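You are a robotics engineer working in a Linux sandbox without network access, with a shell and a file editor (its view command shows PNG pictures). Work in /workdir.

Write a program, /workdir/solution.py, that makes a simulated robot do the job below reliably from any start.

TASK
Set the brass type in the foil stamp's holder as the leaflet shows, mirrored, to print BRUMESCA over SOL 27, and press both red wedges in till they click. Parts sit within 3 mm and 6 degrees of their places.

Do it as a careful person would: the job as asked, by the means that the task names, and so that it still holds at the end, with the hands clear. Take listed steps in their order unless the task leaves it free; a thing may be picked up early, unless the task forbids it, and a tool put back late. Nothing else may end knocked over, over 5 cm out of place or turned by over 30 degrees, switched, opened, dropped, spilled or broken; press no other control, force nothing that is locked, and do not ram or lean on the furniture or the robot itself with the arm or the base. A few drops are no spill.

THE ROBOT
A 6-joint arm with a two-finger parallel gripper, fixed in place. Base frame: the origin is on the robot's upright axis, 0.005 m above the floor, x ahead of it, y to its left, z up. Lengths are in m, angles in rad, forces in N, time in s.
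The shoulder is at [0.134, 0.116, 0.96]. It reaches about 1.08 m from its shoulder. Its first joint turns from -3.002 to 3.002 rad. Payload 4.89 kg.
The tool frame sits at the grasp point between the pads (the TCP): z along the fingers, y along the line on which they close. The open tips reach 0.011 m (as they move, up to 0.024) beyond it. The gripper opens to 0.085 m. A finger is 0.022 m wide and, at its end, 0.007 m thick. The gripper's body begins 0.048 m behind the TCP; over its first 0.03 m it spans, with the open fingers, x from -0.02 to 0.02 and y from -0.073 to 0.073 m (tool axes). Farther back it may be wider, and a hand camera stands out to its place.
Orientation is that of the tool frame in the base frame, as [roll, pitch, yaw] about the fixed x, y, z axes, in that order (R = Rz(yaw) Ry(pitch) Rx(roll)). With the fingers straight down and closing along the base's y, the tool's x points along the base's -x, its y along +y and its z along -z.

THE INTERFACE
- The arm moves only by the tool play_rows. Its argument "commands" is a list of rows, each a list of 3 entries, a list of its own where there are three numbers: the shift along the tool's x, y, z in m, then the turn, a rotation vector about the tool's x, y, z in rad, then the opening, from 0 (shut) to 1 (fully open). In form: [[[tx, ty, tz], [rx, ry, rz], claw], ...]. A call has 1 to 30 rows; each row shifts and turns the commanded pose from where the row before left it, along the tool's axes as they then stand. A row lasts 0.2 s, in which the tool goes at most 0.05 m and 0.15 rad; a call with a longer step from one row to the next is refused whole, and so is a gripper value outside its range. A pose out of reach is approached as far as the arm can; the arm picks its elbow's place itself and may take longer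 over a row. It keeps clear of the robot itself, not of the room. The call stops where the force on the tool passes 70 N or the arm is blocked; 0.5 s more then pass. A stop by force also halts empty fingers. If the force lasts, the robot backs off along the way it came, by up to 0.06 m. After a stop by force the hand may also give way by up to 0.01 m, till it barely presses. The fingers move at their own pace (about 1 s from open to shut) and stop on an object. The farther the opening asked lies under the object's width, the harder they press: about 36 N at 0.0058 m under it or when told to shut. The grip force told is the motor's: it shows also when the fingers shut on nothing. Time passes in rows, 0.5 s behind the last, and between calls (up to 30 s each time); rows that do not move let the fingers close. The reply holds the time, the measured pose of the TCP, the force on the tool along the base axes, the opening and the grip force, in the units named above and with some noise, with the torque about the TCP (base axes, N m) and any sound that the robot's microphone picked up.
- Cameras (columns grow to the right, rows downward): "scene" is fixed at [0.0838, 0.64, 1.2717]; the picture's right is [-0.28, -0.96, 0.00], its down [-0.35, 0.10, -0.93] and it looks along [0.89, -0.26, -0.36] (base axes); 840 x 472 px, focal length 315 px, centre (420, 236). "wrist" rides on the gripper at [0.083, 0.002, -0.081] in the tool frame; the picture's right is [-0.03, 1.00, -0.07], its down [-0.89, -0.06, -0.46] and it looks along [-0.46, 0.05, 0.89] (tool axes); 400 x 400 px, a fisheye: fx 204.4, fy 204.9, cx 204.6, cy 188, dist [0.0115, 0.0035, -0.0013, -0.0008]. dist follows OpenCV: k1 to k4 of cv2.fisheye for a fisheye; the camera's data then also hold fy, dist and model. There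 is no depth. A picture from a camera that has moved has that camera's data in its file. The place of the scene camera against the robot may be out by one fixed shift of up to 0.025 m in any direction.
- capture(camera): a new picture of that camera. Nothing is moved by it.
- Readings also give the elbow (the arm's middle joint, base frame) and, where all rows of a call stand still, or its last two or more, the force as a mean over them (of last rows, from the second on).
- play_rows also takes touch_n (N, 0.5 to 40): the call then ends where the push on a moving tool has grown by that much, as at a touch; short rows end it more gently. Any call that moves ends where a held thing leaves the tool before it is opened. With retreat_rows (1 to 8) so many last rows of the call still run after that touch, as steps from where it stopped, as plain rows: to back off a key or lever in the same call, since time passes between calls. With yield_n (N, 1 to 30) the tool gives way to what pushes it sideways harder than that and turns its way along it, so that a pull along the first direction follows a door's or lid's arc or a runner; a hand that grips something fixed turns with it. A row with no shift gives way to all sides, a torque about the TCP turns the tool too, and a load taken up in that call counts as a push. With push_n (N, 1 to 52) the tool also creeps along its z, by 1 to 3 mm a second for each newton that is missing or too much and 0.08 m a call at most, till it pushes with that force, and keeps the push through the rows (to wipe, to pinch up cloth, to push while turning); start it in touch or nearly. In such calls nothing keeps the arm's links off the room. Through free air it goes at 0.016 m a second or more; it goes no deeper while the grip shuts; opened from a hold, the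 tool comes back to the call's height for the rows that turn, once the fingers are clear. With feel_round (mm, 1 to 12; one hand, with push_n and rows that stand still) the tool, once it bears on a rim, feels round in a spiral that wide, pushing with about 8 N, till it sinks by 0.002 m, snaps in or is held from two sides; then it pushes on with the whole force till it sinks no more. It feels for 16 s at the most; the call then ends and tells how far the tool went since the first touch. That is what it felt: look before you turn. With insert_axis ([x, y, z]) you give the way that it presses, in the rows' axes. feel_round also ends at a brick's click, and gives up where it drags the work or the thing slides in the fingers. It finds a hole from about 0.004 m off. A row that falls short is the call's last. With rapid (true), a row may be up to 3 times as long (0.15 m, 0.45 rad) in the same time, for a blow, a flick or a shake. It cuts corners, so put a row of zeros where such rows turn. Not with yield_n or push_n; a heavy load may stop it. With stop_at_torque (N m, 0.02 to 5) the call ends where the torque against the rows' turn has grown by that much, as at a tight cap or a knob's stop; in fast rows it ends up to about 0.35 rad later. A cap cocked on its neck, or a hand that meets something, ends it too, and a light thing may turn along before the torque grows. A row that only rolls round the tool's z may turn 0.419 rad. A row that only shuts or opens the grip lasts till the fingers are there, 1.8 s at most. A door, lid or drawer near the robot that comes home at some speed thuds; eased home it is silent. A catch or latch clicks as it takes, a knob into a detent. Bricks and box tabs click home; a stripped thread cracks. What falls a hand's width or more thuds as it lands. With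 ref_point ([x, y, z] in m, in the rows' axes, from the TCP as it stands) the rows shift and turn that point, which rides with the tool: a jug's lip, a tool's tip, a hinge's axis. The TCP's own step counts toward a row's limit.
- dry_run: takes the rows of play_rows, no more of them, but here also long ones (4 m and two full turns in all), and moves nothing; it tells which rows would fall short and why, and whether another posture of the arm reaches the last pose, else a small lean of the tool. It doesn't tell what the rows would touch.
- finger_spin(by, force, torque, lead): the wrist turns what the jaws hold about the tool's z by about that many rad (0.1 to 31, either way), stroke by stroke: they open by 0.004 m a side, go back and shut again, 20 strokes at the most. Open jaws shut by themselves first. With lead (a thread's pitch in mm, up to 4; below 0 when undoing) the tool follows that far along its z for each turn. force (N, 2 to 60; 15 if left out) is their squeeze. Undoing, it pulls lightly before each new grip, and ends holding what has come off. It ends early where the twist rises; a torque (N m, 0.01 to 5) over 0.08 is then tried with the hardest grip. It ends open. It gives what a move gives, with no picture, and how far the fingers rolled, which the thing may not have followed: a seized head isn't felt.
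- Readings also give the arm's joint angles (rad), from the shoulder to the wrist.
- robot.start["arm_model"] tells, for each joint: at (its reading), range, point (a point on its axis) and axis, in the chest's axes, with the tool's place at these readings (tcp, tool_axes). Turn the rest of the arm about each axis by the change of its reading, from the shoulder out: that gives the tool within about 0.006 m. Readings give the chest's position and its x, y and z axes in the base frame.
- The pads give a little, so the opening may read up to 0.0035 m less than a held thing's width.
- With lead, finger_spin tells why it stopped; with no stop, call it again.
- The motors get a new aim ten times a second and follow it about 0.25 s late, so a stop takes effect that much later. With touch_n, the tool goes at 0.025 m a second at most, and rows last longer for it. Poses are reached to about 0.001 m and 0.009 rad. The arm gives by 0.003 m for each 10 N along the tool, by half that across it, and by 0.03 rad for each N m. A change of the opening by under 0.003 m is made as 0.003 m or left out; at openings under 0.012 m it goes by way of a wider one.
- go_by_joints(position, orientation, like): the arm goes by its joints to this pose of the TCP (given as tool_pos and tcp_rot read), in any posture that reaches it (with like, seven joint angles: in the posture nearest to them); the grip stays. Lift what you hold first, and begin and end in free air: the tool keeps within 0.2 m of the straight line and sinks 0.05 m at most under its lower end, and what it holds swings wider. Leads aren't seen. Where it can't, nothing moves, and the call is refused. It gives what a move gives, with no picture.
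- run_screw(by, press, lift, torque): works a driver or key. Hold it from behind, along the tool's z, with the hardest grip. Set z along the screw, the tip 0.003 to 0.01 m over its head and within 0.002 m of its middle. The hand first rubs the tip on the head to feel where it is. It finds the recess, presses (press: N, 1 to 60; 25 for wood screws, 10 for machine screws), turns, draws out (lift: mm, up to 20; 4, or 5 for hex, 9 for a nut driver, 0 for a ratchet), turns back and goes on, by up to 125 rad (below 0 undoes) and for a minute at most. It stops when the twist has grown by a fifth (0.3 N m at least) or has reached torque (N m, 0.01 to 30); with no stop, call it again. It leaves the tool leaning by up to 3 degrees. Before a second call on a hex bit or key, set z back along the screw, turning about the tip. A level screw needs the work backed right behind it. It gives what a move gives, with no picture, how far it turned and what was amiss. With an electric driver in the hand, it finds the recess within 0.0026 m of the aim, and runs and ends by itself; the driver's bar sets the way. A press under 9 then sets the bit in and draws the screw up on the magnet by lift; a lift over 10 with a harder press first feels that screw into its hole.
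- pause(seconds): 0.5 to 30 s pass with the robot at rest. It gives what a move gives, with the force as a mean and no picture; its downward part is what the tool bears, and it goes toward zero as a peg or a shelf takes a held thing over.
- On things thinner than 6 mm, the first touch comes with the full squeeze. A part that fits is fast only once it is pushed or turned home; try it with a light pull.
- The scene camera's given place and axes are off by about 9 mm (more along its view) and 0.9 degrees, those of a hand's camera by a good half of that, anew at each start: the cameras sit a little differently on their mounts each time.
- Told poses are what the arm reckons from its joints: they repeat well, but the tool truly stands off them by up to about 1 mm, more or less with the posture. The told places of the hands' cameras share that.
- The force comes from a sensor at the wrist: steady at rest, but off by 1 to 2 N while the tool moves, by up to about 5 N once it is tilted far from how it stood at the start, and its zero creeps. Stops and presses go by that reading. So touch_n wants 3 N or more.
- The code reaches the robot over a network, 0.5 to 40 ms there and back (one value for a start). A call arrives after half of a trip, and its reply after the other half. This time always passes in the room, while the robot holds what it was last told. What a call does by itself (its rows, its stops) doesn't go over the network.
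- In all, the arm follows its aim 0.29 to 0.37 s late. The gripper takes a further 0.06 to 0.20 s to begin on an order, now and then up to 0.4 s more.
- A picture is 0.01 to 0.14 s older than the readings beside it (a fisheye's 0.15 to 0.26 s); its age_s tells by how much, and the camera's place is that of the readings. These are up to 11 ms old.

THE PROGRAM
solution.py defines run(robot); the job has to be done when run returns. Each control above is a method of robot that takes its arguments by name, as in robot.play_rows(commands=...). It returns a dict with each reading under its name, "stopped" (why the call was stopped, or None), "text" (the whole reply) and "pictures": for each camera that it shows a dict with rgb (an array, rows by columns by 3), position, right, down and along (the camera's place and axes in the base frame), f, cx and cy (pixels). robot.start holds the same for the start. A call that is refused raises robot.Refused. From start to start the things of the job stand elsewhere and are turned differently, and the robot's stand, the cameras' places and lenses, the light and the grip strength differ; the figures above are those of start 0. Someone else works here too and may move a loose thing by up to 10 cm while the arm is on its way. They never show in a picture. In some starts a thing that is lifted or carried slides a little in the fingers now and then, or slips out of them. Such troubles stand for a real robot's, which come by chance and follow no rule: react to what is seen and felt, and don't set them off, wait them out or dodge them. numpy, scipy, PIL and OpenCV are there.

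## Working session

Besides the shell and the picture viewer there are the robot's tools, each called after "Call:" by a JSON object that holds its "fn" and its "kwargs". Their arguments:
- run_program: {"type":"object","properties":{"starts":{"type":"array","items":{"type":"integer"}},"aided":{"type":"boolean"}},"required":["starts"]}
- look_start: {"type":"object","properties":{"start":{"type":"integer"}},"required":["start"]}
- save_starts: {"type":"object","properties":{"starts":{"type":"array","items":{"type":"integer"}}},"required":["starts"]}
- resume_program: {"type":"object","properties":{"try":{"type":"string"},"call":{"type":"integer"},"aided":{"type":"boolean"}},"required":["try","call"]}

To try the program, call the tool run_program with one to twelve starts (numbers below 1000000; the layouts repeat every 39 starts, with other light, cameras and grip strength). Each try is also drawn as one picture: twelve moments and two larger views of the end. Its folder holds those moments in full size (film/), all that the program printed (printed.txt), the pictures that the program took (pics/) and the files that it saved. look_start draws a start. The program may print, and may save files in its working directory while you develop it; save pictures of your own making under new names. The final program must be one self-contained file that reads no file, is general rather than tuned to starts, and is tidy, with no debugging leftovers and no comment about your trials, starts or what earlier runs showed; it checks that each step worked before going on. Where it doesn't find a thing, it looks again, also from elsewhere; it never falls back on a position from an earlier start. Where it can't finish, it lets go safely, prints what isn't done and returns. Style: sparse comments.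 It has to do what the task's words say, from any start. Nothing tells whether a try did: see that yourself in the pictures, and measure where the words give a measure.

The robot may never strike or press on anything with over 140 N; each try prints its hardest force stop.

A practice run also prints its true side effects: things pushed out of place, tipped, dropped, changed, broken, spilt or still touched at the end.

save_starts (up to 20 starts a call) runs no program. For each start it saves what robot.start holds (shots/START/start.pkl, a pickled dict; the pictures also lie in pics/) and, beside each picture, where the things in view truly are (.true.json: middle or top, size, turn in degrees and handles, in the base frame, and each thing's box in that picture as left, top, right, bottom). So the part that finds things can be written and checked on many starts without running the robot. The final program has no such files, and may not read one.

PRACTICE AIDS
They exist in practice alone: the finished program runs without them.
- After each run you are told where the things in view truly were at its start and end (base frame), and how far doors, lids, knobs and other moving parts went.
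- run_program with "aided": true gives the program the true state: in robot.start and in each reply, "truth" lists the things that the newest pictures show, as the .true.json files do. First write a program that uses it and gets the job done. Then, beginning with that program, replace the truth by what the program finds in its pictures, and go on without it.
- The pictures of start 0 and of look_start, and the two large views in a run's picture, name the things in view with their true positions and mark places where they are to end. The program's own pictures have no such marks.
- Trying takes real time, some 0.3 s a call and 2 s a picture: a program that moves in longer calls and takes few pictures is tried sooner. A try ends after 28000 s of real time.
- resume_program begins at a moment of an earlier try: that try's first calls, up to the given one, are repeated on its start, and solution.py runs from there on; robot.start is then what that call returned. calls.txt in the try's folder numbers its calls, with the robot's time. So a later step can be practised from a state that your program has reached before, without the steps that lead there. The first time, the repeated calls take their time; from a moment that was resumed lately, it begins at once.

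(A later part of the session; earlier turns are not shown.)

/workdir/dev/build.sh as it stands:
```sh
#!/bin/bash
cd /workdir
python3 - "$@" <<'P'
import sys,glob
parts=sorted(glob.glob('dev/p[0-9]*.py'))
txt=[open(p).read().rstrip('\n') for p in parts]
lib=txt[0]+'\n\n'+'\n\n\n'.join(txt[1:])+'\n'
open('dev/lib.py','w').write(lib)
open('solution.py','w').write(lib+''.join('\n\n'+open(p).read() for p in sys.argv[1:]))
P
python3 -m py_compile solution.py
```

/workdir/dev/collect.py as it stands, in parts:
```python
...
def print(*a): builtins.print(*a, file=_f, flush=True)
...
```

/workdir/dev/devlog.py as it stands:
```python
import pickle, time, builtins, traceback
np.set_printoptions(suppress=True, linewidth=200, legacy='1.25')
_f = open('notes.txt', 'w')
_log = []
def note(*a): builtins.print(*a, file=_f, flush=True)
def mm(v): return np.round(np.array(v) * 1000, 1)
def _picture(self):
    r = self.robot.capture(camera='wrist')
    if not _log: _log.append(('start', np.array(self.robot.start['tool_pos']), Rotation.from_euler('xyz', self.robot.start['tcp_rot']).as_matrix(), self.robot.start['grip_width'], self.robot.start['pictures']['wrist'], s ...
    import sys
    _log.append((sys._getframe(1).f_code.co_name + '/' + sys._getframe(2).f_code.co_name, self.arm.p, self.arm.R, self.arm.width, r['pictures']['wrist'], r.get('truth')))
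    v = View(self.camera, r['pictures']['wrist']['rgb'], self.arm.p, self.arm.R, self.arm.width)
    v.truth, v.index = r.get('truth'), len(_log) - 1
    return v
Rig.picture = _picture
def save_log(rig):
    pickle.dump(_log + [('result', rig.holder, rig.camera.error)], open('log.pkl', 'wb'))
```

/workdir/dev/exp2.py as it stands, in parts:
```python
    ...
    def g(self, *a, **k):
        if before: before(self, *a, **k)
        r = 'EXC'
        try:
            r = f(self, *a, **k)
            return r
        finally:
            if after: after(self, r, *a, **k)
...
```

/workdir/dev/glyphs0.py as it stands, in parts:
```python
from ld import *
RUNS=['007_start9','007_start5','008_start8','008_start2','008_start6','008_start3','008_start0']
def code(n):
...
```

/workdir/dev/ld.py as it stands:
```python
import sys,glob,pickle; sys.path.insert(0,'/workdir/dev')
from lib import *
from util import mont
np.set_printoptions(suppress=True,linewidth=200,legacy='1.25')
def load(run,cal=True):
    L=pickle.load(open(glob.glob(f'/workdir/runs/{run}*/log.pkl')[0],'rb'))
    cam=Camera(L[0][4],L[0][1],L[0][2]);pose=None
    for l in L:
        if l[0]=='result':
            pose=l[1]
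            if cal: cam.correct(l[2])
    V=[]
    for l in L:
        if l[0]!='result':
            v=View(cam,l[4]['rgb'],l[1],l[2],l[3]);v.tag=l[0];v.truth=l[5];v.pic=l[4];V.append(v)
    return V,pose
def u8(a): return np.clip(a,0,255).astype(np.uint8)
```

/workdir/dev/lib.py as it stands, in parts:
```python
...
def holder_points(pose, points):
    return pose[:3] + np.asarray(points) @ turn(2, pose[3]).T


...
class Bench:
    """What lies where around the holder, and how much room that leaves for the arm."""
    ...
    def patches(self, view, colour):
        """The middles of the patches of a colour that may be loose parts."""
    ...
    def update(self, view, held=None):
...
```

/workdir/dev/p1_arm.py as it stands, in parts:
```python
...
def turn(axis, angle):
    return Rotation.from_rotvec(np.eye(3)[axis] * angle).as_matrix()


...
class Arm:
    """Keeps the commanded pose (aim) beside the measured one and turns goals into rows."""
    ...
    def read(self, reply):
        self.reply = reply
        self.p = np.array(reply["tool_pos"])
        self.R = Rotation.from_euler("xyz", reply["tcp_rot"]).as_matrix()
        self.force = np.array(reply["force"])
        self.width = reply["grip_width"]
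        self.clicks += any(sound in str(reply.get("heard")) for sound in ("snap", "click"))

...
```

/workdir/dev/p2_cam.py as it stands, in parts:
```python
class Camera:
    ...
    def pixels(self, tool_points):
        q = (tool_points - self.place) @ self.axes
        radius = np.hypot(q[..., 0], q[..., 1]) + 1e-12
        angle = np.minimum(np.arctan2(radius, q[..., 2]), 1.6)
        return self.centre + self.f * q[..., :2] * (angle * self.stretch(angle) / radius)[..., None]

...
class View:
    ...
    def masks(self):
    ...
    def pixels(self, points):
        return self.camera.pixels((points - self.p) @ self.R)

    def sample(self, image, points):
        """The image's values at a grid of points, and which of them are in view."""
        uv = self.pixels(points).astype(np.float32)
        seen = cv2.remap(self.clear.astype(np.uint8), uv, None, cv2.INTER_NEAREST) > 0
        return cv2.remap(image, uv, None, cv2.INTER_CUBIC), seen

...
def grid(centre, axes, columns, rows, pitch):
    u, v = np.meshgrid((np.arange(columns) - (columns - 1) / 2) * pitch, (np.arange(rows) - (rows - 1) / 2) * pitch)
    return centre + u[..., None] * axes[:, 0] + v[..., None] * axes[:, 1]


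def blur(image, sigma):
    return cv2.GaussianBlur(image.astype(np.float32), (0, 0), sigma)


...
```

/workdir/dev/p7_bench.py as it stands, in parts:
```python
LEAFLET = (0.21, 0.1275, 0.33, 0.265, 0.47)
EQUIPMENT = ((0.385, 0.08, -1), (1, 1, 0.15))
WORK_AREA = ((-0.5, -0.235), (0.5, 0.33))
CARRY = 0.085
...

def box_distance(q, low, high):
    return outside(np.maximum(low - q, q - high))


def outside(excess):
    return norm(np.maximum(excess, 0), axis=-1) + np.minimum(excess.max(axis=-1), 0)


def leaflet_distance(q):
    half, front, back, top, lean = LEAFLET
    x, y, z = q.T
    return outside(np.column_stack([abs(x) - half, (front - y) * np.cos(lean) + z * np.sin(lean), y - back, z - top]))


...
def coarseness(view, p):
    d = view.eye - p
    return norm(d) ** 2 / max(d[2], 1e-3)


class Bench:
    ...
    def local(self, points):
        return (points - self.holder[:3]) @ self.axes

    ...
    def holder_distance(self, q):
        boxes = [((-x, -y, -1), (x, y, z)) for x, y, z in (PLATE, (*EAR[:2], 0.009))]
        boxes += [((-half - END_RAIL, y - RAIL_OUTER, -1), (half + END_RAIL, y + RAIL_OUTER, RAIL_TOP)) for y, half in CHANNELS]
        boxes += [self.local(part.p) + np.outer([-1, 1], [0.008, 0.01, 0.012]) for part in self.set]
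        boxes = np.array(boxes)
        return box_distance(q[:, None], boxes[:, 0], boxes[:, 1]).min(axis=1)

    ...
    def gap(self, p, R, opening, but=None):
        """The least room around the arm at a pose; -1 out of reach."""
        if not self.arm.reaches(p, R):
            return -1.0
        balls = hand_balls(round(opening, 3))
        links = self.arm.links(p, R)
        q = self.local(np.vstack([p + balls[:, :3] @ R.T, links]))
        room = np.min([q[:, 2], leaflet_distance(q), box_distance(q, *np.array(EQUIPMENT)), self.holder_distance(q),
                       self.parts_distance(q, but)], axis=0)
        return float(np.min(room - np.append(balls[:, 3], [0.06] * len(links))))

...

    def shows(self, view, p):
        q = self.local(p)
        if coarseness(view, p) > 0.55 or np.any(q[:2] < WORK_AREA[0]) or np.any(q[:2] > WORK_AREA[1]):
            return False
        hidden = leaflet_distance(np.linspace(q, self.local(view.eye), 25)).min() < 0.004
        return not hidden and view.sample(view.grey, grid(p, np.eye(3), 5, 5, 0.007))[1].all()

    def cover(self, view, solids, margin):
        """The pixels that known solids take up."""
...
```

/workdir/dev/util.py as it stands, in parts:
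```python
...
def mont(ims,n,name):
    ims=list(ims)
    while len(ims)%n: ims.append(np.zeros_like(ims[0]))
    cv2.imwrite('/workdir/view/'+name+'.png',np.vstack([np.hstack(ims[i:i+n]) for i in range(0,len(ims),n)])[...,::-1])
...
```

View /workdir/view/a.png

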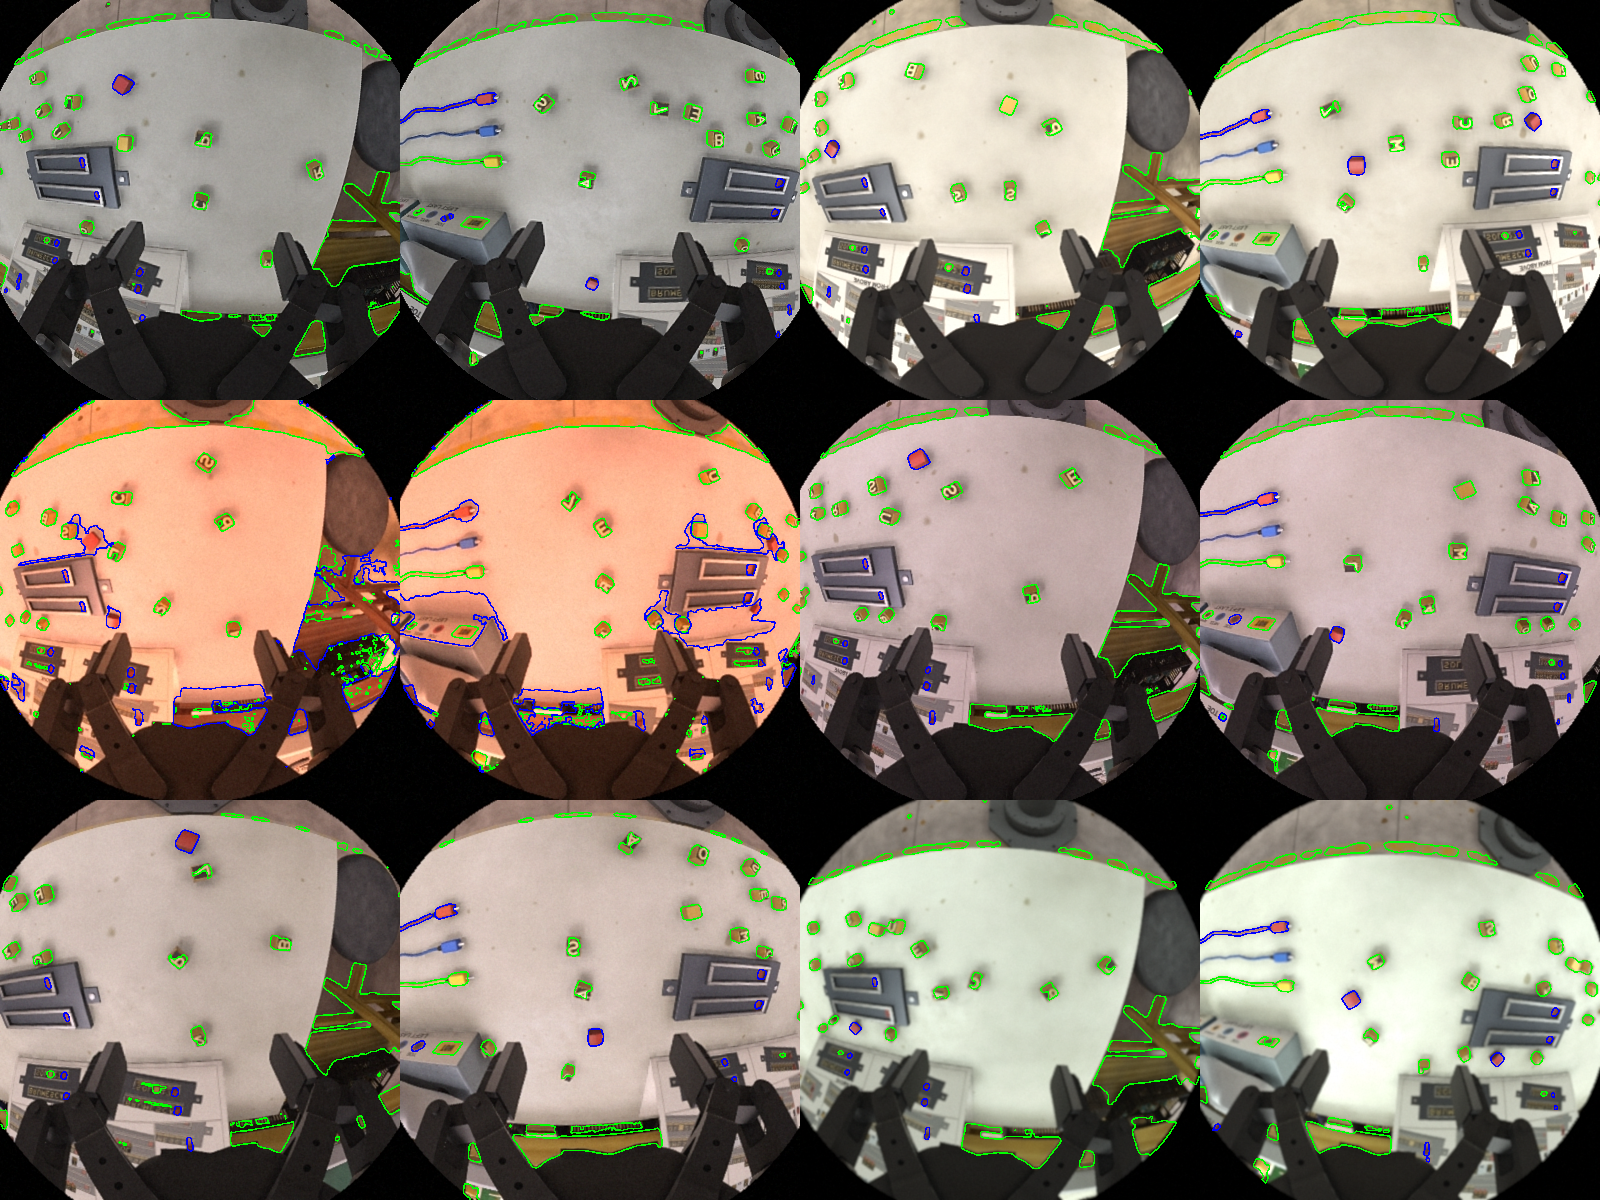

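```bash
cd /workdir && cat > dev/ed.py <<'E'
def sub(path, a, b):
    path='/workdir/dev/'+path
    s=open(path).read(); assert s.count(a)==1, (path,a,s.count(a)); open(path,'w').write(s.replace(a,b))
def between(path, a, b, new):
    path='/workdir/dev/'+path
    s=open(path).read(); i=s.index(a); j=s.index(b,i) if b else len(s); open(path,'w').write(s[:i]+new+s[j:])
E
./py - <<'E'
from ed import *
between('p2_cam.py','        values = self.grey[self.clear]','    @cached_property\n    def plain','''        usable = self.clear & (blur(self.rgb, 1.5).max(axis=2) < 243)
        bench = np.median(self.rgb[usable & (self.grey >= np.percentile(self.grey[usable], 70))], axis=0)
        rgb = cv2.resize(blur(self.rgb, 0.6), None, fx=2, fy=2)
        tones = (rgb + 12) / (bench + 12)
        return np.moveaxis(np.where(rgb > 248, tones.max(axis=2, keepdims=True), tones), 2, 0)

''')
E
dev/build.sh dev/devlog.py dev/exp2.py
cat > /tmp/c.py <<'E'
from ld import *
import time
class Rb: start=pickle.load(open('/workdir/shots/0/start.pkl','rb'))
ims=[]
for run in ['007_start9','007_start5','008_start8','008_start2','008_start6','008_start3']:
    V,pose=load(run)
    B=Bench(Arm(Rb),pose);t0=time.time();n=[]
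    V=[v for v in V if v.tag not in('start','survey','calib')][-25:]
    for i,v in enumerate(V):
        B.update(v);n.append(len(B.loose))
        if i in(1,2) and run[-1] in '983':
            im=cv2.resize(u8(v.rgb),None,fx=2,fy=2)
            for c,col in (('brass',(0,255,0)),('red',(0,0,255))):
                im[cv2.morphologyEx(v.masks[c],cv2.MORPH_GRADIENT,np.ones((2,2)))>0]=col
                for p in B.patches(v,c): cv2.circle(im,tuple(np.int32(2*v.pixels(p))),3,(255,0,255),-1)
            ims.append(im[60:560])
    print(run,n,round((time.time()-t0)/len(V),3))
mont(ims,2,'a')
E
./py /tmp/c.py
```

```text
007_start9 [13, 24, 39, 38, 39, 39, 29, 33, 36, 36, 29, 30, 30, 30, 33, 31, 31, 31, 31, 32, 32] 0.181
007_start5 [21, 27, 36, 41, 42, 42, 41, 41, 41, 41, 38, 41, 41, 40, 34, 34, 34, 37, 37] 0.157
008_start8 [9, 16, 22, 23, 24, 24, 25, 25, 25, 25, 25, 25, 25, 25, 25, 25, 25, 27, 27] 0.172
008_start2 [18, 28, 29, 31, 32, 32, 32, 32, 28, 26, 26, 26, 26, 26, 25, 25, 24, 24, 24, 23] 0.178
008_start6 [10, 17, 20, 21, 21, 21, 21, 21, 21, 21, 21, 21, 21, 21, 21, 21, 21, 21, 21] 0.165
008_start3 [20, 33, 50, 49, 49, 49, 49, 38, 38, 38, 38, 35, 40, 40, 40, 40, 40, 40, 38] 0.182
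```

View /workdir/view/a.png

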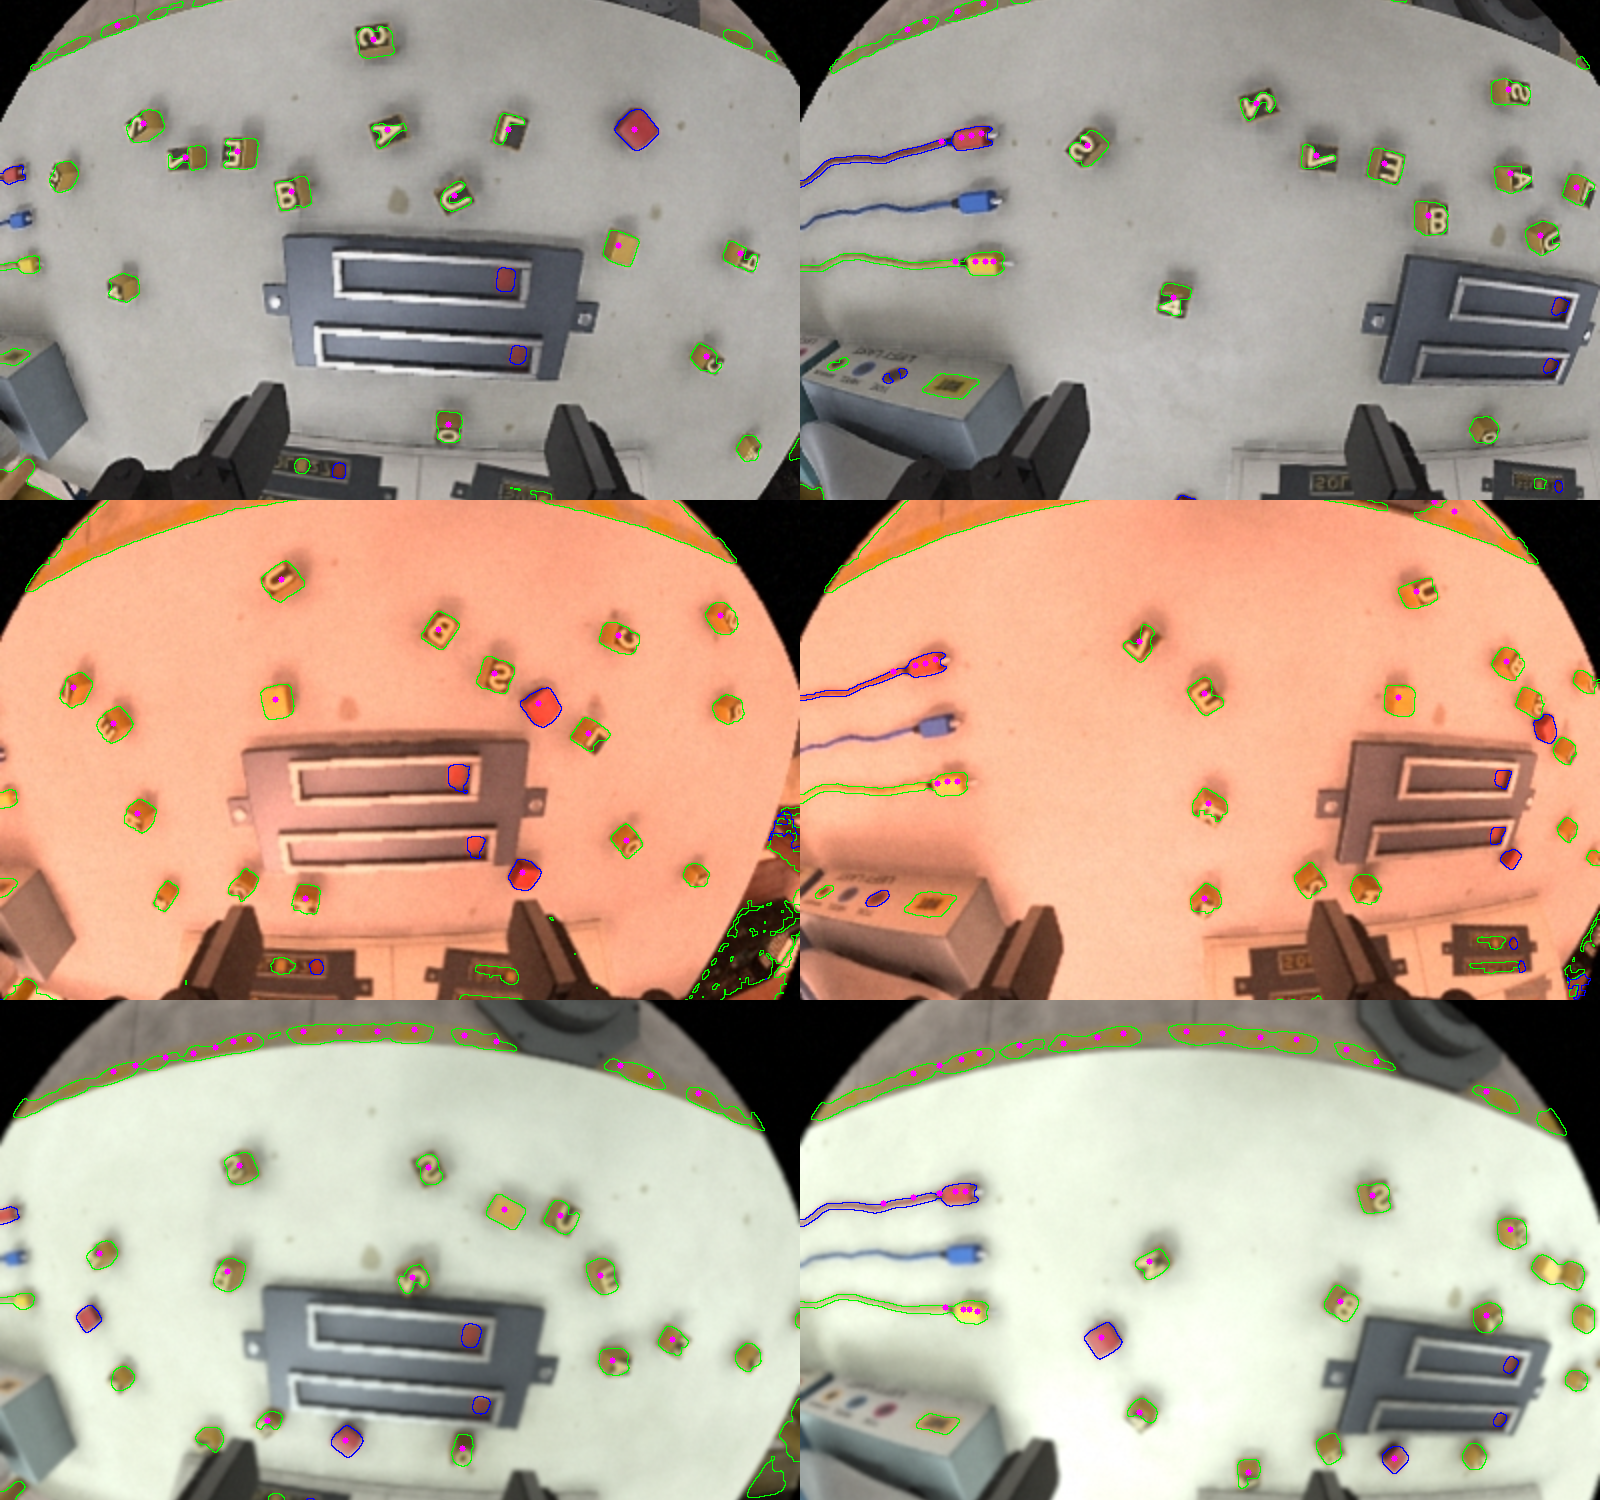

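```bash
cd /workdir && cat > /tmp/c.py <<'E'
from ld import *
ims=[]
for run in ['007_start9','007_start5','008_start8','008_start2','008_start6','008_start3','008_start0']:
    V,pose=load(run);V=[v for v in V if v.tag=='over']
    def edge(v,a,b):
        q=np.linspace(a,b,300);g=v.sample(v.grey,holder_points(pose,q)[None])[0][0]
        return q[2+np.argmax(g[:-4]-g[4:])].round(3)[:2]
    print(run,edge(V[0],[-0.25,-0.195,0],[-0.25,-0.25,0]),edge(V[2],[0.2,-0.195,0],[0.2,-0.25,0]),edge(V[0],[-0.39,-0.1,0],[-0.5,-0.1,0]))
    v=V[2]
    im=u8(v.sample(v.rgb,grid(holder_points(pose,[0.4,0.1,0]),turn(2,pose[3])*[1,-1,1],300,400,0.001))[0]).copy()
    im[::50]=(255,0,0);im[:,::50]=(255,0,0);ims.append(im)
mont(ims,4,'a')
E
./py /tmp/c.py
```

```text
007_start9 [-0.25 -0.22] [ 0.2   -0.219] [-0.451 -0.1  ]
007_start5 [-0.25  -0.217] [ 0.2   -0.221] [-0.452 -0.1  ]
008_start8 [-0.25  -0.219] [ 0.2  -0.22] [-0.451 -0.1  ]
008_start2 [-0.25  -0.243] [ 0.2   -0.246] [-0.45 -0.1 ]
008_start6 [-0.25  -0.221] [ 0.2   -0.244] [-0.453 -0.1  ]
008_start3 [-0.25  -0.223] [ 0.2   -0.215] [-0.451 -0.1  ]
008_start0 [-0.25  -0.219] [ 0.2   -0.218] [-0.45 -0.1 ]
```

View /workdir/view/a.png

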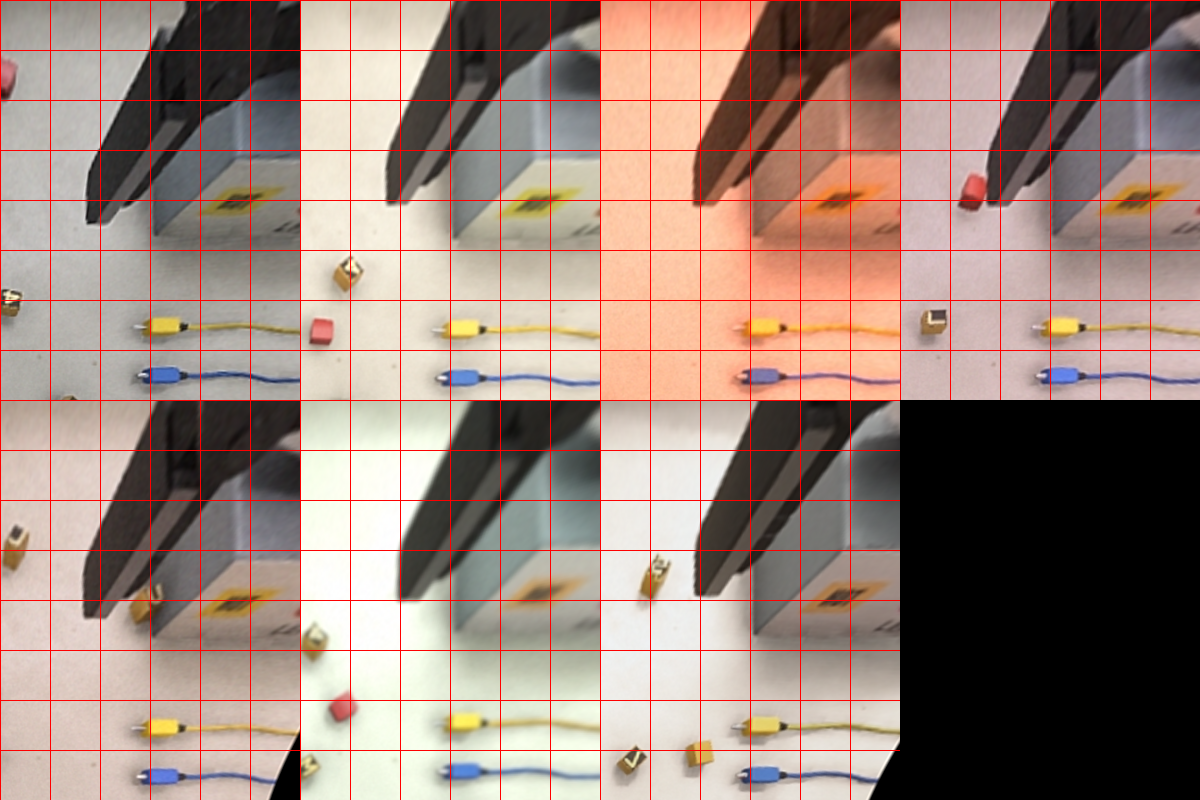

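```bash
cd /workdir && ./py - <<'E'
from ed import *
sub('p7_bench.py','EQUIPMENT = ((0.385, 0.08, -1), (1, 1, 0.15))','EQUIPMENT = np.array([((0.401, 0.06, -1), (1, 1, 0.082)), ((0.41, 0.09, -1), (1, 1, 0.15)), ((0.385, -0.14, -1), (1, -0.016, 0.012))])')
sub('p7_bench.py','((-0.5, -0.235), (0.5, 0.33))','((-0.448, -0.218), (0.45, 0.33))')
sub('p7_bench.py','''def box_distance(q, low, high):
    return outside(np.maximum(low - q, q - high))''','''def box_distance(q, boxes):
    return outside(np.maximum(boxes[:, 0] - q[:, None], q[:, None] - boxes[:, 1])).min(axis=1)''')
sub('p7_bench.py','''        boxes = np.array(boxes)
        return box_distance(q[:, None], boxes[:, 0], boxes[:, 1]).min(axis=1)''','''        return box_distance(q, np.array(boxes))''')
sub('p7_bench.py','box_distance(q, *np.array(EQUIPMENT))','box_distance(q, EQUIPMENT)')
between('p7_bench.py','    def shows(','        return not hidden','''    def shows(self, view, p):
        q, eye = self.local(p), self.local(view.eye)
        behind = (eye + (q - eye) * eye[2] / (eye[2] - q[2]))[:2]
        if coarseness(view, p) > 0.55 or np.any(behind < WORK_AREA[0]) or np.any(behind > WORK_AREA[1]):
            return False
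        sight = np.linspace(q, eye, 25)
        hidden = min(leaflet_distance(sight).min(), box_distance(sight, EQUIPMENT).min()) < 0.004
''')
E
dev/build.sh dev/devlog.py dev/exp2.py
cat > dev/sum.sh <<'E'
#!/bin/bash
cd /workdir/runs
n=${1:-$(ls | tail -1 | cut -c1-3)}
for d in ${n}_*; do echo "## $d"; grep -E "TROUBLE|DONE|FAILED|Error|Trouble|RETRY|NO |ASKEW|STOP|HEARD|SURVEY|inspect #[0-9]+ None" $d/notes.txt | grep -v "HEARD snap {'push\|(-0.07, 0.22)" | cut -c1-${3:-230} | (head -${2:-10}; echo; ) | grep -v '^$'; tail -1 $d/notes.txt | grep -v DONE | cut -c1-200; done
E
chmod +x dev/sum.sh
```

```text
(no output)
```

Call:
{"fn": "run_program", "kwargs": {"starts": [1,2,3,6,8,9], "aided": true}}

```text
start 1: the program ran to its end; ended at 805 s after 437 calls; force stops 0; side effects: none; picture: runs/012_start1/film.png
truly, at the start (base frame, m): letter b slug middle [0.572, 0.546, 0.761], turned 159.0 degrees; letter r slug middle [0.757, 0.446, 0.761], turned 47.0 degrees; letter u slug middle [0.497, 0.494, 0.761], turned 54.0 degrees; letter m slug middle [0.619, 0.497, 0.761], turned 54.0 degrees; letter e slug middle [0.17, 0.627, 0.761], turned 21.0 degrees; letter s slug middle [0.289, 0.674, 0.761], turned 65.0 degrees; letter c slug middle [0.413, 0.449, 0.761], turned 123.0 degrees; letter a slug middle [0.379, 0.484, 0.761], turned 119.0 degrees; letter s slug middle [0.076, 0.56, 0.761], turned 43.0 degrees; letter o slug middle [0.45, 0.686, 0.761], turned 156.0 degrees; letter l slug middle [0.284, 0.523, 0.761], turned -12.0 degrees; blank slug middle [0.148, 0.803, 0.758], turned -136.0 degrees; figure two slug middle [0.789, 0.569, 0.761], turned -134.0 degrees; figure seven slug middle [0.242, 0.683, 0.761], turned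 -43.0 degrees; locking wedge middle [0.62, 0.601, 0.757], turned 160.0 degrees; locking wedge middle [0.523, 0.68, 0.757], turned -11.0 degrees
truly, at the end (base frame, m): letter r slug middle [0.501, 0.624, 0.773], turned -2.0 degrees; letter u slug middle [0.485, 0.625, 0.773], turned -2.0 degrees; letter m slug middle [0.469, 0.625, 0.773], turned -2.0 degrees; letter e slug middle [0.452, 0.626, 0.773], turned -2.0 degrees; letter c slug middle [0.42, 0.627, 0.773], turned -3.0 degrees; letter a slug middle [0.404, 0.628, 0.773], turned -3.0 degrees; letter s slug middle [0.436, 0.626, 0.773], turned 177.0 degrees; figure two slug middle [0.434, 0.572, 0.773], turned -2.0 degrees; figure seven slug middle [0.418, 0.573, 0.773], turned -2.0 degrees; locking wedge middle [0.401, 0.574, 0.772], turned -2.0 degrees; locking wedge middle [0.387, 0.628, 0.772], turned -3.0 degrees; type leaflet middle [0.46, 0.822, 0.882], turned -2.0 degrees; letter p slug middle [0.138, 0.512, 0.761], turned 35.0 degrees; figure four slug middle [0.733, 0.576, 0.761], turned -80.0 degrees

start 2: the program ran to its end; ended at 817 s after 461 calls; force stops 0; side effects: none; picture: runs/012_start2/film.png
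truly, at the start (base frame, m): letter b slug middle [0.43, 0.62, 0.745], turned 111.0 degrees; letter r slug middle [0.459, 0.429, 0.745], turned -2.0 degrees; letter u slug middle [0.368, 0.465, 0.745], turned 59.0 degrees; letter m slug middle [0.623, 0.479, 0.745], turned 90.0 degrees; letter e slug middle [0.137, 0.446, 0.745], turned 33.0 degrees; letter s slug middle [0.381, 0.419, 0.745], turned 6.0 degrees; letter c slug middle [0.335, 0.639, 0.745], turned -102.0 degrees; letter a slug middle [0.52, 0.417, 0.745], turned -117.0 degrees; letter s slug middle [0.278, 0.452, 0.745], turned 108.0 degrees; letter o slug middle [0.491, 0.616, 0.745], turned 93.0 degrees; letter l slug middle [0.758, 0.485, 0.745], turned -94.0 degrees; blank slug middle [0.612, 0.402, 0.742], turned -67.0 degrees; figure two slug middle [0.7, 0.578, 0.745], turned 151.0 degrees; figure seven slug middle [0.515, 0.378, 0.745], turned 6.0 degrees; locking wedge middle [0.813, 0.605, 0.741], turned -23.0 degrees; locking wedge middle [0.316, 0.401, 0.741], turned -76.0 degrees
truly, at the end (base frame, m): letter b slug middle [0.551, 0.565, 0.757], turned -7.0 degrees; letter r slug middle [0.535, 0.567, 0.757], turned -7.0 degrees; letter u slug middle [0.519, 0.569, 0.757], turned -7.0 degrees; letter m slug middle [0.504, 0.571, 0.757], turned -7.0 degrees; letter e slug middle [0.488, 0.573, 0.757], turned -7.0 degrees; letter c slug middle [0.455, 0.577, 0.757], turned -7.0 degrees; letter a slug middle [0.439, 0.579, 0.757], turned -7.0 degrees; letter s slug middle [0.471, 0.575, 0.757], turned 173.0 degrees; blank slug middle [0.481, 0.52, 0.754], turned -7.0 degrees; figure two slug middle [0.464, 0.522, 0.757], turned -7.0 degrees; figure seven slug middle [0.448, 0.524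, 0.757], turned -7.0 degrees; locking wedge middle [0.432, 0.525, 0.756], turned -7.0 degrees; locking wedge middle [0.422, 0.581, 0.756], turned -7.0 degrees; type leaflet middle [0.51, 0.768, 0.866], turned -7.0 degrees; figure four slug middle [0.664, 0.556, 0.745], turned -81.0 degrees; letter p slug middle [0.192, 0.598, 0.745], turned 102.0 degrees

start 3: the program ran to its end; ended at 1167 s after 701 calls; force stops 0; side effects: none; picture: runs/012_start3/film.png
truly, at the start (base frame, m): letter b slug middle [0.594, 0.573, 0.756], turned 148.0 degrees; letter r slug middle [0.598, 0.698, 0.756], turned -59.0 degrees; letter u slug middle [0.366, 0.564, 0.756], turned 149.0 degrees; letter m slug middle [0.717, 0.532, 0.756], turned -67.0 degrees; letter e slug middle [0.335, 0.605, 0.756], turned 21.0 degrees; letter s slug middle [0.568, 0.503, 0.756], turned -167.0 degrees; letter c slug middle [0.264, 0.661, 0.756], turned 152.0 degrees; letter a slug middle [0.319, 0.672, 0.756], turned 88.0 degrees; letter s slug middle [0.447, 0.527, 0.756], turned -162.0 degrees; letter o slug middle [0.442, 0.737, 0.756], turned 161.0 degrees; letter l slug middle [0.081, 0.656, 0.756], turned 131.0 degrees; blank slug middle [0.403, 0.558, 0.753], turned 58.0 degrees; figure two slug middle [0.465, 0.594, 0.756], turned 106.0 degrees; figure seven slug middle [0.668, 0.717, 0.756], turned -91.0 degrees; locking wedge middle [0.764, 0.583, 0.752], turned -162.0 degrees; locking wedge middle [0.535, 0.721, 0.752], turned -139.0 degrees
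truly, at the end (base frame, m): letter b slug middle [0.554, 0.67, 0.768], turned -11.0 degrees; letter r slug middle [0.538, 0.673, 0.768], turned -12.0 degrees; letter u slug middle [0.522, 0.676, 0.768], turned -12.0 degrees; letter m slug middle [0.506, 0.678, 0.768], turned -12.0 degrees; letter e slug middle [0.49, 0.682, 0.768], turned -12.0 degrees; letter s slug middle [0.474, 0.685, 0.768], turned -12.0 degrees; letter c slug middle [0.458, 0.689, 0.768], turned -12.0 degrees; letter a slug middle [0.442, 0.692, 0.768], turned -12.0 degrees; figure two slug middle [0.463, 0.632, 0.768], turned -12.0 degrees; figure seven slug middle [0.447, 0.635, 0.768], turned -12.0 degrees; locking wedge middle [0.431, 0.639, 0.766], turned -12.0 degrees; locking wedge middle [0.426, 0.695, 0.766], turned -12.0 degrees; type leaflet middle [0.528, 0.875, 0.876], turned -11.0 degrees; letter p slug middle [0.167, 0.686, 0.756], turned 121.0 degrees; figure four slug middle [0.748, 0.647, 0.756], turned -146.0 degrees

start 6: the program ran to its end; ended at 862 s after 478 calls; force stops 0; side effects: none; picture: runs/012_start6/film.png
truly, at the start (base frame, m): letter b slug middle [0.731, 0.007, 0.76], turned -9.0 degrees; letter r slug middle [0.619, -0.276, 0.76], turned 97.0 degrees; letter u slug middle [0.802, -0.755, 0.76], turned -79.0 degrees; letter m slug middle [0.672, -0.363, 0.76], turned 14.0 degrees; letter e slug middle [0.611, -0.325, 0.76], turned -164.0 degrees; letter s slug middle [0.573, -0.342, 0.76], turned 49.0 degrees; letter c slug middle [0.699, -0.304, 0.76], turned -179.0 degrees; letter a slug middle [0.559, -0.513, 0.76], turned -130.0 degrees; letter s slug middle [0.672, -0.59, 0.76], turned -100.0 degrees; letter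 o slug middle [0.57, -0.429, 0.76], turned -114.0 degrees; letter l slug middle [0.868, -0.636, 0.76], turned -127.0 degrees; blank slug middle [0.643, -0.443, 0.758], turned 13.0 degrees; figure two slug middle [0.851, -0.109, 0.76], turned -73.0 degrees; figure seven slug middle [0.643, -0.082, 0.76], turned 8.0 degrees; locking wedge middle [0.603, -0.092, 0.756], turned 149.0 degrees; locking wedge middle [0.805, -0.581, 0.756], turned 82.0 degrees
truly, at the end (base frame, m): letter b slug middle [0.778, -0.427, 0.772], turned -96.0 degrees; letter r slug middle [0.778, -0.411, 0.772], turned -96.0 degrees; letter u slug middle [0.78, -0.395, 0.772], turned -96.0 degrees; letter m slug middle [0.782, -0.379, 0.772], turned -96.0 degrees; letter e slug middle [0.784, -0.363, 0.772], turned -96.0 degrees; letter s slug middle [0.785, -0.346, 0.772], turned -96.0 degrees; letter c slug middle [0.787, -0.33, 0.772], turned -96.0 degrees; letter a slug middle [0.789, -0.313, 0.772], turned -96.0 degrees; letter s slug middle [0.726, -0.405, 0.772], turned 84.0 degrees; letter o slug middle [0.727, -0.389, 0.772], turned 84.0 degrees; letter l slug middle [0.729, -0.373, 0.772], turned -96.0 degrees; blank slug middle [0.73, -0.357, 0.77], turned 84.0 degrees; figure two slug middle [0.732, -0.34, 0.772], turned -96.0 degrees; figure seven slug middle [0.734, -0.324, 0.772], turned -96.0 degrees; locking wedge middle [0.735, -0.308, 0.771], turned -96.0 degrees; locking wedge middle [0.791, -0.297, 0.771], turned -96.0 degrees

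start 8: the program ran to its end; ended at 720 s after 417 calls; force stops 0; side effects: none; picture: runs/012_start8/film.png
truly, at the start (base frame, m): letter b slug middle [0.272, 0.652, 0.756], turned 150.0 degrees; letter r slug middle [0.506, 0.781, 0.756], turned -122.0 degrees; letter u slug middle [0.369, 0.619, 0.756], turned 122.0 degrees; letter m slug middle [0.367, 0.856, 0.756], turned -98.0 degrees; letter e slug middle [0.511, 0.704, 0.756], turned 37.0 degrees; letter s slug middle [0.235, 0.677, 0.756], turned 167.0 degrees; letter c slug middle [0.145, 0.641, 0.756], turned 78.0 degrees; letter a slug middle [-0.014, 0.842, 0.756], turned -90.0 degrees; letter s slug middle [0.039, 0.6, 0.756], turned 56.0 degrees; letter o slug middle [0.099, 0.799, 0.756], turned 139.0 degrees; letter l slug middle [0.159, 0.713, 0.756], turned -29.0 degrees; blank slug middle [0.374, 0.697, 0.753], turned -174.0 degrees; figure two slug middle [0.421, 0.845, 0.756], turned 137.0 degrees; figure seven slug middle [0.55, 0.671, 0.756], turned -43.0 degrees; locking wedge middle [0.199, 0.696, 0.752], turned -139.0 degrees; locking wedge middle [0.188, 0.833, 0.752], turned 165.0 degrees
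truly, at the end (base frame, m): letter b slug middle [0.366, 0.806, 0.768], turned 3.0 degrees; letter r slug middle [0.35, 0.806, 0.768], turned 3.0 degrees; letter u slug middle [0.334, 0.805, 0.768], turned 3.0 degrees; letter m slug middle [0.318, 0.804, 0.768], turned 3.0 degrees; letter e slug middle [0.302, 0.803, 0.768], turned 3.0 degrees; letter s slug middle [0.284, 0.803, 0.768], turned 3.0 degrees; letter c slug middle [0.268, 0.802, 0.768], turned 3.0 degrees; letter a slug middle [0.252, 0.801, 0.768], turned 3.0 degrees; figure two slug middle [0.287, 0.748, 0.768], turned 3.0 degrees; figure seven slug middle [0.271, 0.748, 0.768], turned 3.0 degrees; locking wedge middle [0.255, 0.747, 0.767], turned 3.0 degrees; locking wedge middle [0.236, 0.8, 0.767], turned 3.0 degrees; type leaflet middle [0.291, 0.999, 0.877], turned 3.0 degrees; letter p slug middle [0.015, 0.673, 0.756], turned 124.0 degrees

start 9: the program ran to its end; ended at 1120 s after 669 calls; force stops 0; side effects: none; picture: runs/012_start9/film.png
truly, at the start (base frame, m): letter b slug middle [0.58, 0.474, 0.75], turned 4.0 degrees; letter r slug middle [0.111, 0.575, 0.75], turned 24.0 degrees; letter u slug middle [0.479, 0.485, 0.75], turned 114.0 degrees; letter m slug middle [0.17, 0.732, 0.75], turned -8.0 degrees; letter e slug middle [0.614, 0.441, 0.75], turned 166.0 degrees; letter s slug middle [0.518, 0.386, 0.75], turned 91.0 degrees; letter c slug middle [0.273, 0.614, 0.75], turned 69.0 degrees; letter a slug middle [0.514, 0.444, 0.75], turned 104.0 degrees; letter s slug middle [0.796, 0.417, 0.75], turned 127.0 degrees; letter o slug middle [0.491, 0.662, 0.75], turned 83.0 degrees; letter l slug middle [0.443, 0.448, 0.75], turned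 -19.0 degrees; blank slug middle [0.368, 0.522, 0.747], turned -15.0 degrees; figure two slug middle [0.69, 0.404, 0.75], turned 105.0 degrees; figure seven slug middle [0.656, 0.436, 0.75], turned -97.0 degrees; locking wedge middle [0.359, 0.444, 0.746], turned 46.0 degrees; letter p slug middle [0.26, 0.528, 0.75], turned 74.0 degrees
truly, at the end (base frame, m): letter b slug middle [0.567, 0.582, 0.762], turned -7.0 degrees; letter r slug middle [0.551, 0.583, 0.762], turned -7.0 degrees; letter u slug middle [0.535, 0.585, 0.762], turned -7.0 degrees; letter m slug middle [0.519, 0.588, 0.762], turned -7.0 degrees; letter e slug middle [0.504, 0.59, 0.762], turned -7.0 degrees; letter s slug middle [0.487, 0.591, 0.762], turned 173.0 degrees; letter c slug middle [0.471, 0.593, 0.762], turned -7.0 degrees; letter a slug middle [0.455, 0.595, 0.762], turned -7.0 degrees; letter s slug middle [0.545, 0.531, 0.762], turned -7.0 degrees; letter o slug middle [0.528, 0.532, 0.762], turned 173.0 degrees; letter l slug middle [0.512, 0.534, 0.762], turned -7.0 degrees; blank slug middle [0.497, 0.536, 0.759], turned -7.0 degrees; figure two slug middle [0.48, 0.538, 0.762], turned -7.0 degrees; figure seven slug middle [0.464, 0.539, 0.762], turned -7.0 degrees; locking wedge middle [0.438, 0.597, 0.76], turned -7.0 degrees; letter p slug middle [0.26, 0.528, 0.75], turned 74.0 degrees
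```

```bash
cd /workdir; dev/sum.sh
```

```text
## 012_start1
  STOP time_s: 384.5; force: [0.2, -0.1, -0.5]; grip_width: 0.0; grip_force: 30.6 [-0.1 -0.1 12.7]
  SURVEY #76 (-0.1, 0.2) 6
  SURVEY #80 (0.03, 0.2) 6
  STOP time_s: 803.7; force: [0.3, 0.3, -0.5]; grip_width: 0.0; grip_force: 31.0 [ 0.8  0.7 13.7]
DONE 804.8 124 43
## 012_start2
  STOP time_s: 237.4; force: [-0.1, 0.5, 0.1]; grip_width: 0.0128; grip_force: 0.1; stopped in row 4: the held thing left the tool; the commanded pose is now the measured one [ 0.5 -0.1 -0.1]
  TROUBLE #39 it did not lift [ -81.9 -137.1   85.1] time_s: 237.4; force: [-0.1, 0.5, 0.1]; grip_width: 0.0128; grip_force: 0.1; stopped in row 4: the held thing left the tool; the commanded pose is now the measured one
  STOP time_s: 259.8; force: [0.3, 0.5, 0.2]; grip_width: 0.0131; grip_force: 0.1; stopped in row 5: the held thing left the tool; the commanded pose is now the measured one [92.6 53.9  1. ]
  TROUBLE #43 the arm was stopped on its way [-111.7  -37.6   84. ] time_s: 259.8; force: [0.3, 0.5, 0.2]; grip_width: 0.0131; grip_force: 0.1; stopped in row 5: the held thing left the tool; the commanded pose is now the measured
  STOP time_s: 439.3; force: [0.0, 0.3, -0.4]; grip_width: 0.0; grip_force: 26.3 [-0.2  0.1 13. ]
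  inspect #85 wedge ASKEW [-52.9 -23.5  32. ] [0. 0. 1.] [] 10
  TROUBLE #86 the fingers did not close on it squarely [-52.  -23.9  51.4] time_s: 515.1; force: [0.0, 0.7, 0.7]; grip_width: 0.0339; grip_force: 0.0
  inspect #91 wedge ASKEW [-42.5 -24.9  14. ] [0. 0. 1.] [] 10
  STOP time_s: 543.2; force: [-3.8, 0.7, 0.0]; grip_width: 0.0; grip_force: 26.6; stopped in row 4: the held thing left the tool; the commanded pose is now the measured one [0.1 0.5 3.9]
  TROUBLE #92 it did not lift [-31.4 -29.5  81.1] time_s: 543.2; force: [-3.8, 0.7, 0.0]; grip_width: 0.0; grip_force: 26.6; stopped in row 4: the held thing left the tool; the commanded pose is now the measured one
## 012_start3
  STOP time_s: 250.0; force: [-0.4, 0.0, 0.3]; grip_width: 0.0135; grip_force: 0.2; stopped in row 22: the held thing left the tool; the commanded pose is now the measured one [30.5  2.5 -0.7]
  TROUBLE #40 the arm was stopped on its way [-71.5  18.1  85.7] time_s: 250.0; force: [-0.4, 0.0, 0.3]; grip_width: 0.0135; grip_force: 0.2; stopped in row 22: the held thing left the tool; the commanded pose is now the measured 
  STOP time_s: 355.6; force: [-0.2, -0.3, -0.3]; grip_width: 0.0129; grip_force: 0.1; stopped in row 4: the held thing left the tool; the commanded pose is now the measured one [ 0.4 -0.6  1.2]
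  TROUBLE #58 it did not lift [36.4 76.3 83.8] time_s: 355.6; force: [-0.2, -0.3, -0.3]; grip_width: 0.0129; grip_force: 0.1; stopped in row 4: the held thing left the tool; the commanded pose is now the measured one
  STOP time_s: 383.8; force: [0.3, 0.9, -0.1]; grip_width: 0.0079; grip_force: 0.0; stopped in row 8: the held thing left the tool; the commanded pose is now the measured one [ -8.1 -90.6   0.5]
  TROUBLE #65 the arm was stopped on its way [ 57.4 -34.4  84.5] time_s: 383.8; force: [0.3, 0.9, -0.1]; grip_width: 0.0079; grip_force: 0.0; stopped in row 8: the held thing left the tool; the commanded pose is now the measured o
  inspect #72 wedge ASKEW [67.7 -5.3 24. ] [0. 0. 1.] [('locking wedge', [-1.2, -2.1, -0.2], 86)] 12
  inspect #75 None  [ 69.  -17.2  12. ] None [] 10
  inspect #76 None  [81.8 -2.9 12. ] None [] 10
  STOP time_s: 511.4; force: [-0.7, -0.3, -0.2]; grip_width: 0.0; grip_force: 23.4 [-0.5 -0.4 14.9]
## 012_start6
  STOP time_s: 91.2; force: [-0.1, -0.7, -1.1]; grip_width: 0.0133; grip_force: 0.9; stopped in row 4: the held thing left the tool; the commanded pose is now the measured one [-0.  -0.5  1. ]
  TROUBLE #20 it did not lift [ -63.2 -144.7   84. ] time_s: 91.2; force: [-0.1, -0.7, -1.1]; grip_width: 0.0133; grip_force: 0.9; stopped in row 4: the held thing left the tool; the commanded pose is now the measured one
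  TROUBLE #28 the fingers met something on the way down [367.4  72.8  79.4] time_s: 134.8; force: [0.1, -1.7, -0.6]; grip_width: 0.0352; grip_force: 0.0; stopped in row 4: the force on the tool changed by as much as was asked; the
  STOP time_s: 498.0; force: [0.7, -0.3, -0.9]; grip_width: 0.0; grip_force: 24.3 [ 0.2 -0.  14.9]
  STOP time_s: 604.4; force: [0.6, -0.6, -1.1]; grip_width: 0.0123; grip_force: 0.0; stopped in row 4: the held thing left the tool; the commanded pose is now the measured one [-0.9 -0.4  0.4]
  TROUBLE #91 it did not lift [157.7 -39.8  84.6] time_s: 604.4; force: [0.6, -0.6, -1.1]; grip_width: 0.0123; grip_force: 0.0; stopped in row 4: the held thing left the tool; the commanded pose is now the measured one
  STOP time_s: 861.1; force: [0.7, -0.1, -0.9]; grip_width: 0.0; grip_force: 24.5 [-0.1  0.2  7.2]
DONE 862.1 133 49
## 012_start8
  STOP time_s: 400.0; force: [-0.1, 0.8, -1.1]; grip_width: 0.0; grip_force: 30.1 [ 0.1  0.8 15.2]
  STOP time_s: 506.0; force: [0.4, 0.7, -1.1]; grip_width: 0.0133; grip_force: 0.1; stopped in row 13: the held thing left the tool; the commanded pose is now the measured one [-38.   21.   -0.5]
  TROUBLE #80 the arm was stopped on its way [ 27.4 -49.9  85.5] time_s: 506.0; force: [0.4, 0.7, -1.1]; grip_width: 0.0133; grip_force: 0.1; stopped in row 13: the held thing left the tool; the commanded pose is now the measured 
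  STOP time_s: 719.0; force: [-0.2, -1.3, -0.9]; grip_width: 0.0; grip_force: 30.2 [-0.1 -0.1  8.3]
DONE 720.0 115 41
## 012_start9
  STOP time_s: 95.4; force: [0.4, 1.0, 0.2]; grip_width: 0.0132; grip_force: 0.0; stopped in row 13: the held thing left the tool; the commanded pose is now the measured one [ 0.   0.  -0.3]
  TROUBLE #20 the arm was stopped on its way [39.2 27.  85.3] time_s: 95.4; force: [0.4, 1.0, 0.2]; grip_width: 0.0132; grip_force: 0.0; stopped in row 13: the held thing left the tool; the commanded pose is now the measured one
  inspect #27 slug ASKEW [-16.2  27.2  34. ] [0. 0. 1.] [('letter r slug', [-5.7, 1.8, 4.8], 80)] 19
  inspect #30 None  [-25.1  16.4  12. ] None [] 17
  inspect #31 None  [ 0.6 11.6 12. ] None [] 16
  inspect #32 None  [ 3.7 37.1 12. ] None [] 16
  STOP time_s: 330.1; force: [0.9, -0.2, 0.7]; grip_width: 0.0132; grip_force: 0.1; stopped in row 13: the held thing left the tool; the commanded pose is now the measured one [-11.3  27.9   0.6]
  TROUBLE #64 the arm was stopped on its way [37.5  0.7 84.4] time_s: 330.1; force: [0.9, -0.2, 0.7]; grip_width: 0.0132; grip_force: 0.1; stopped in row 13: the held thing left the tool; the commanded pose is now the measured one
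  inspect #71 slug ASKEW [ 52.  -14.9  32. ] [0. 0. 1.] [('letter u slug', [-0.2, -1.5, -1.2], 0)] 17
  STOP time_s: 492.3; force: [0.3, 0.5, -0.2]; grip_width: 0.0132; grip_force: 0.1; stopped in row 4: the held thing left the tool; the commanded pose is now the measured one [-0.6  0.2  0.8]
```

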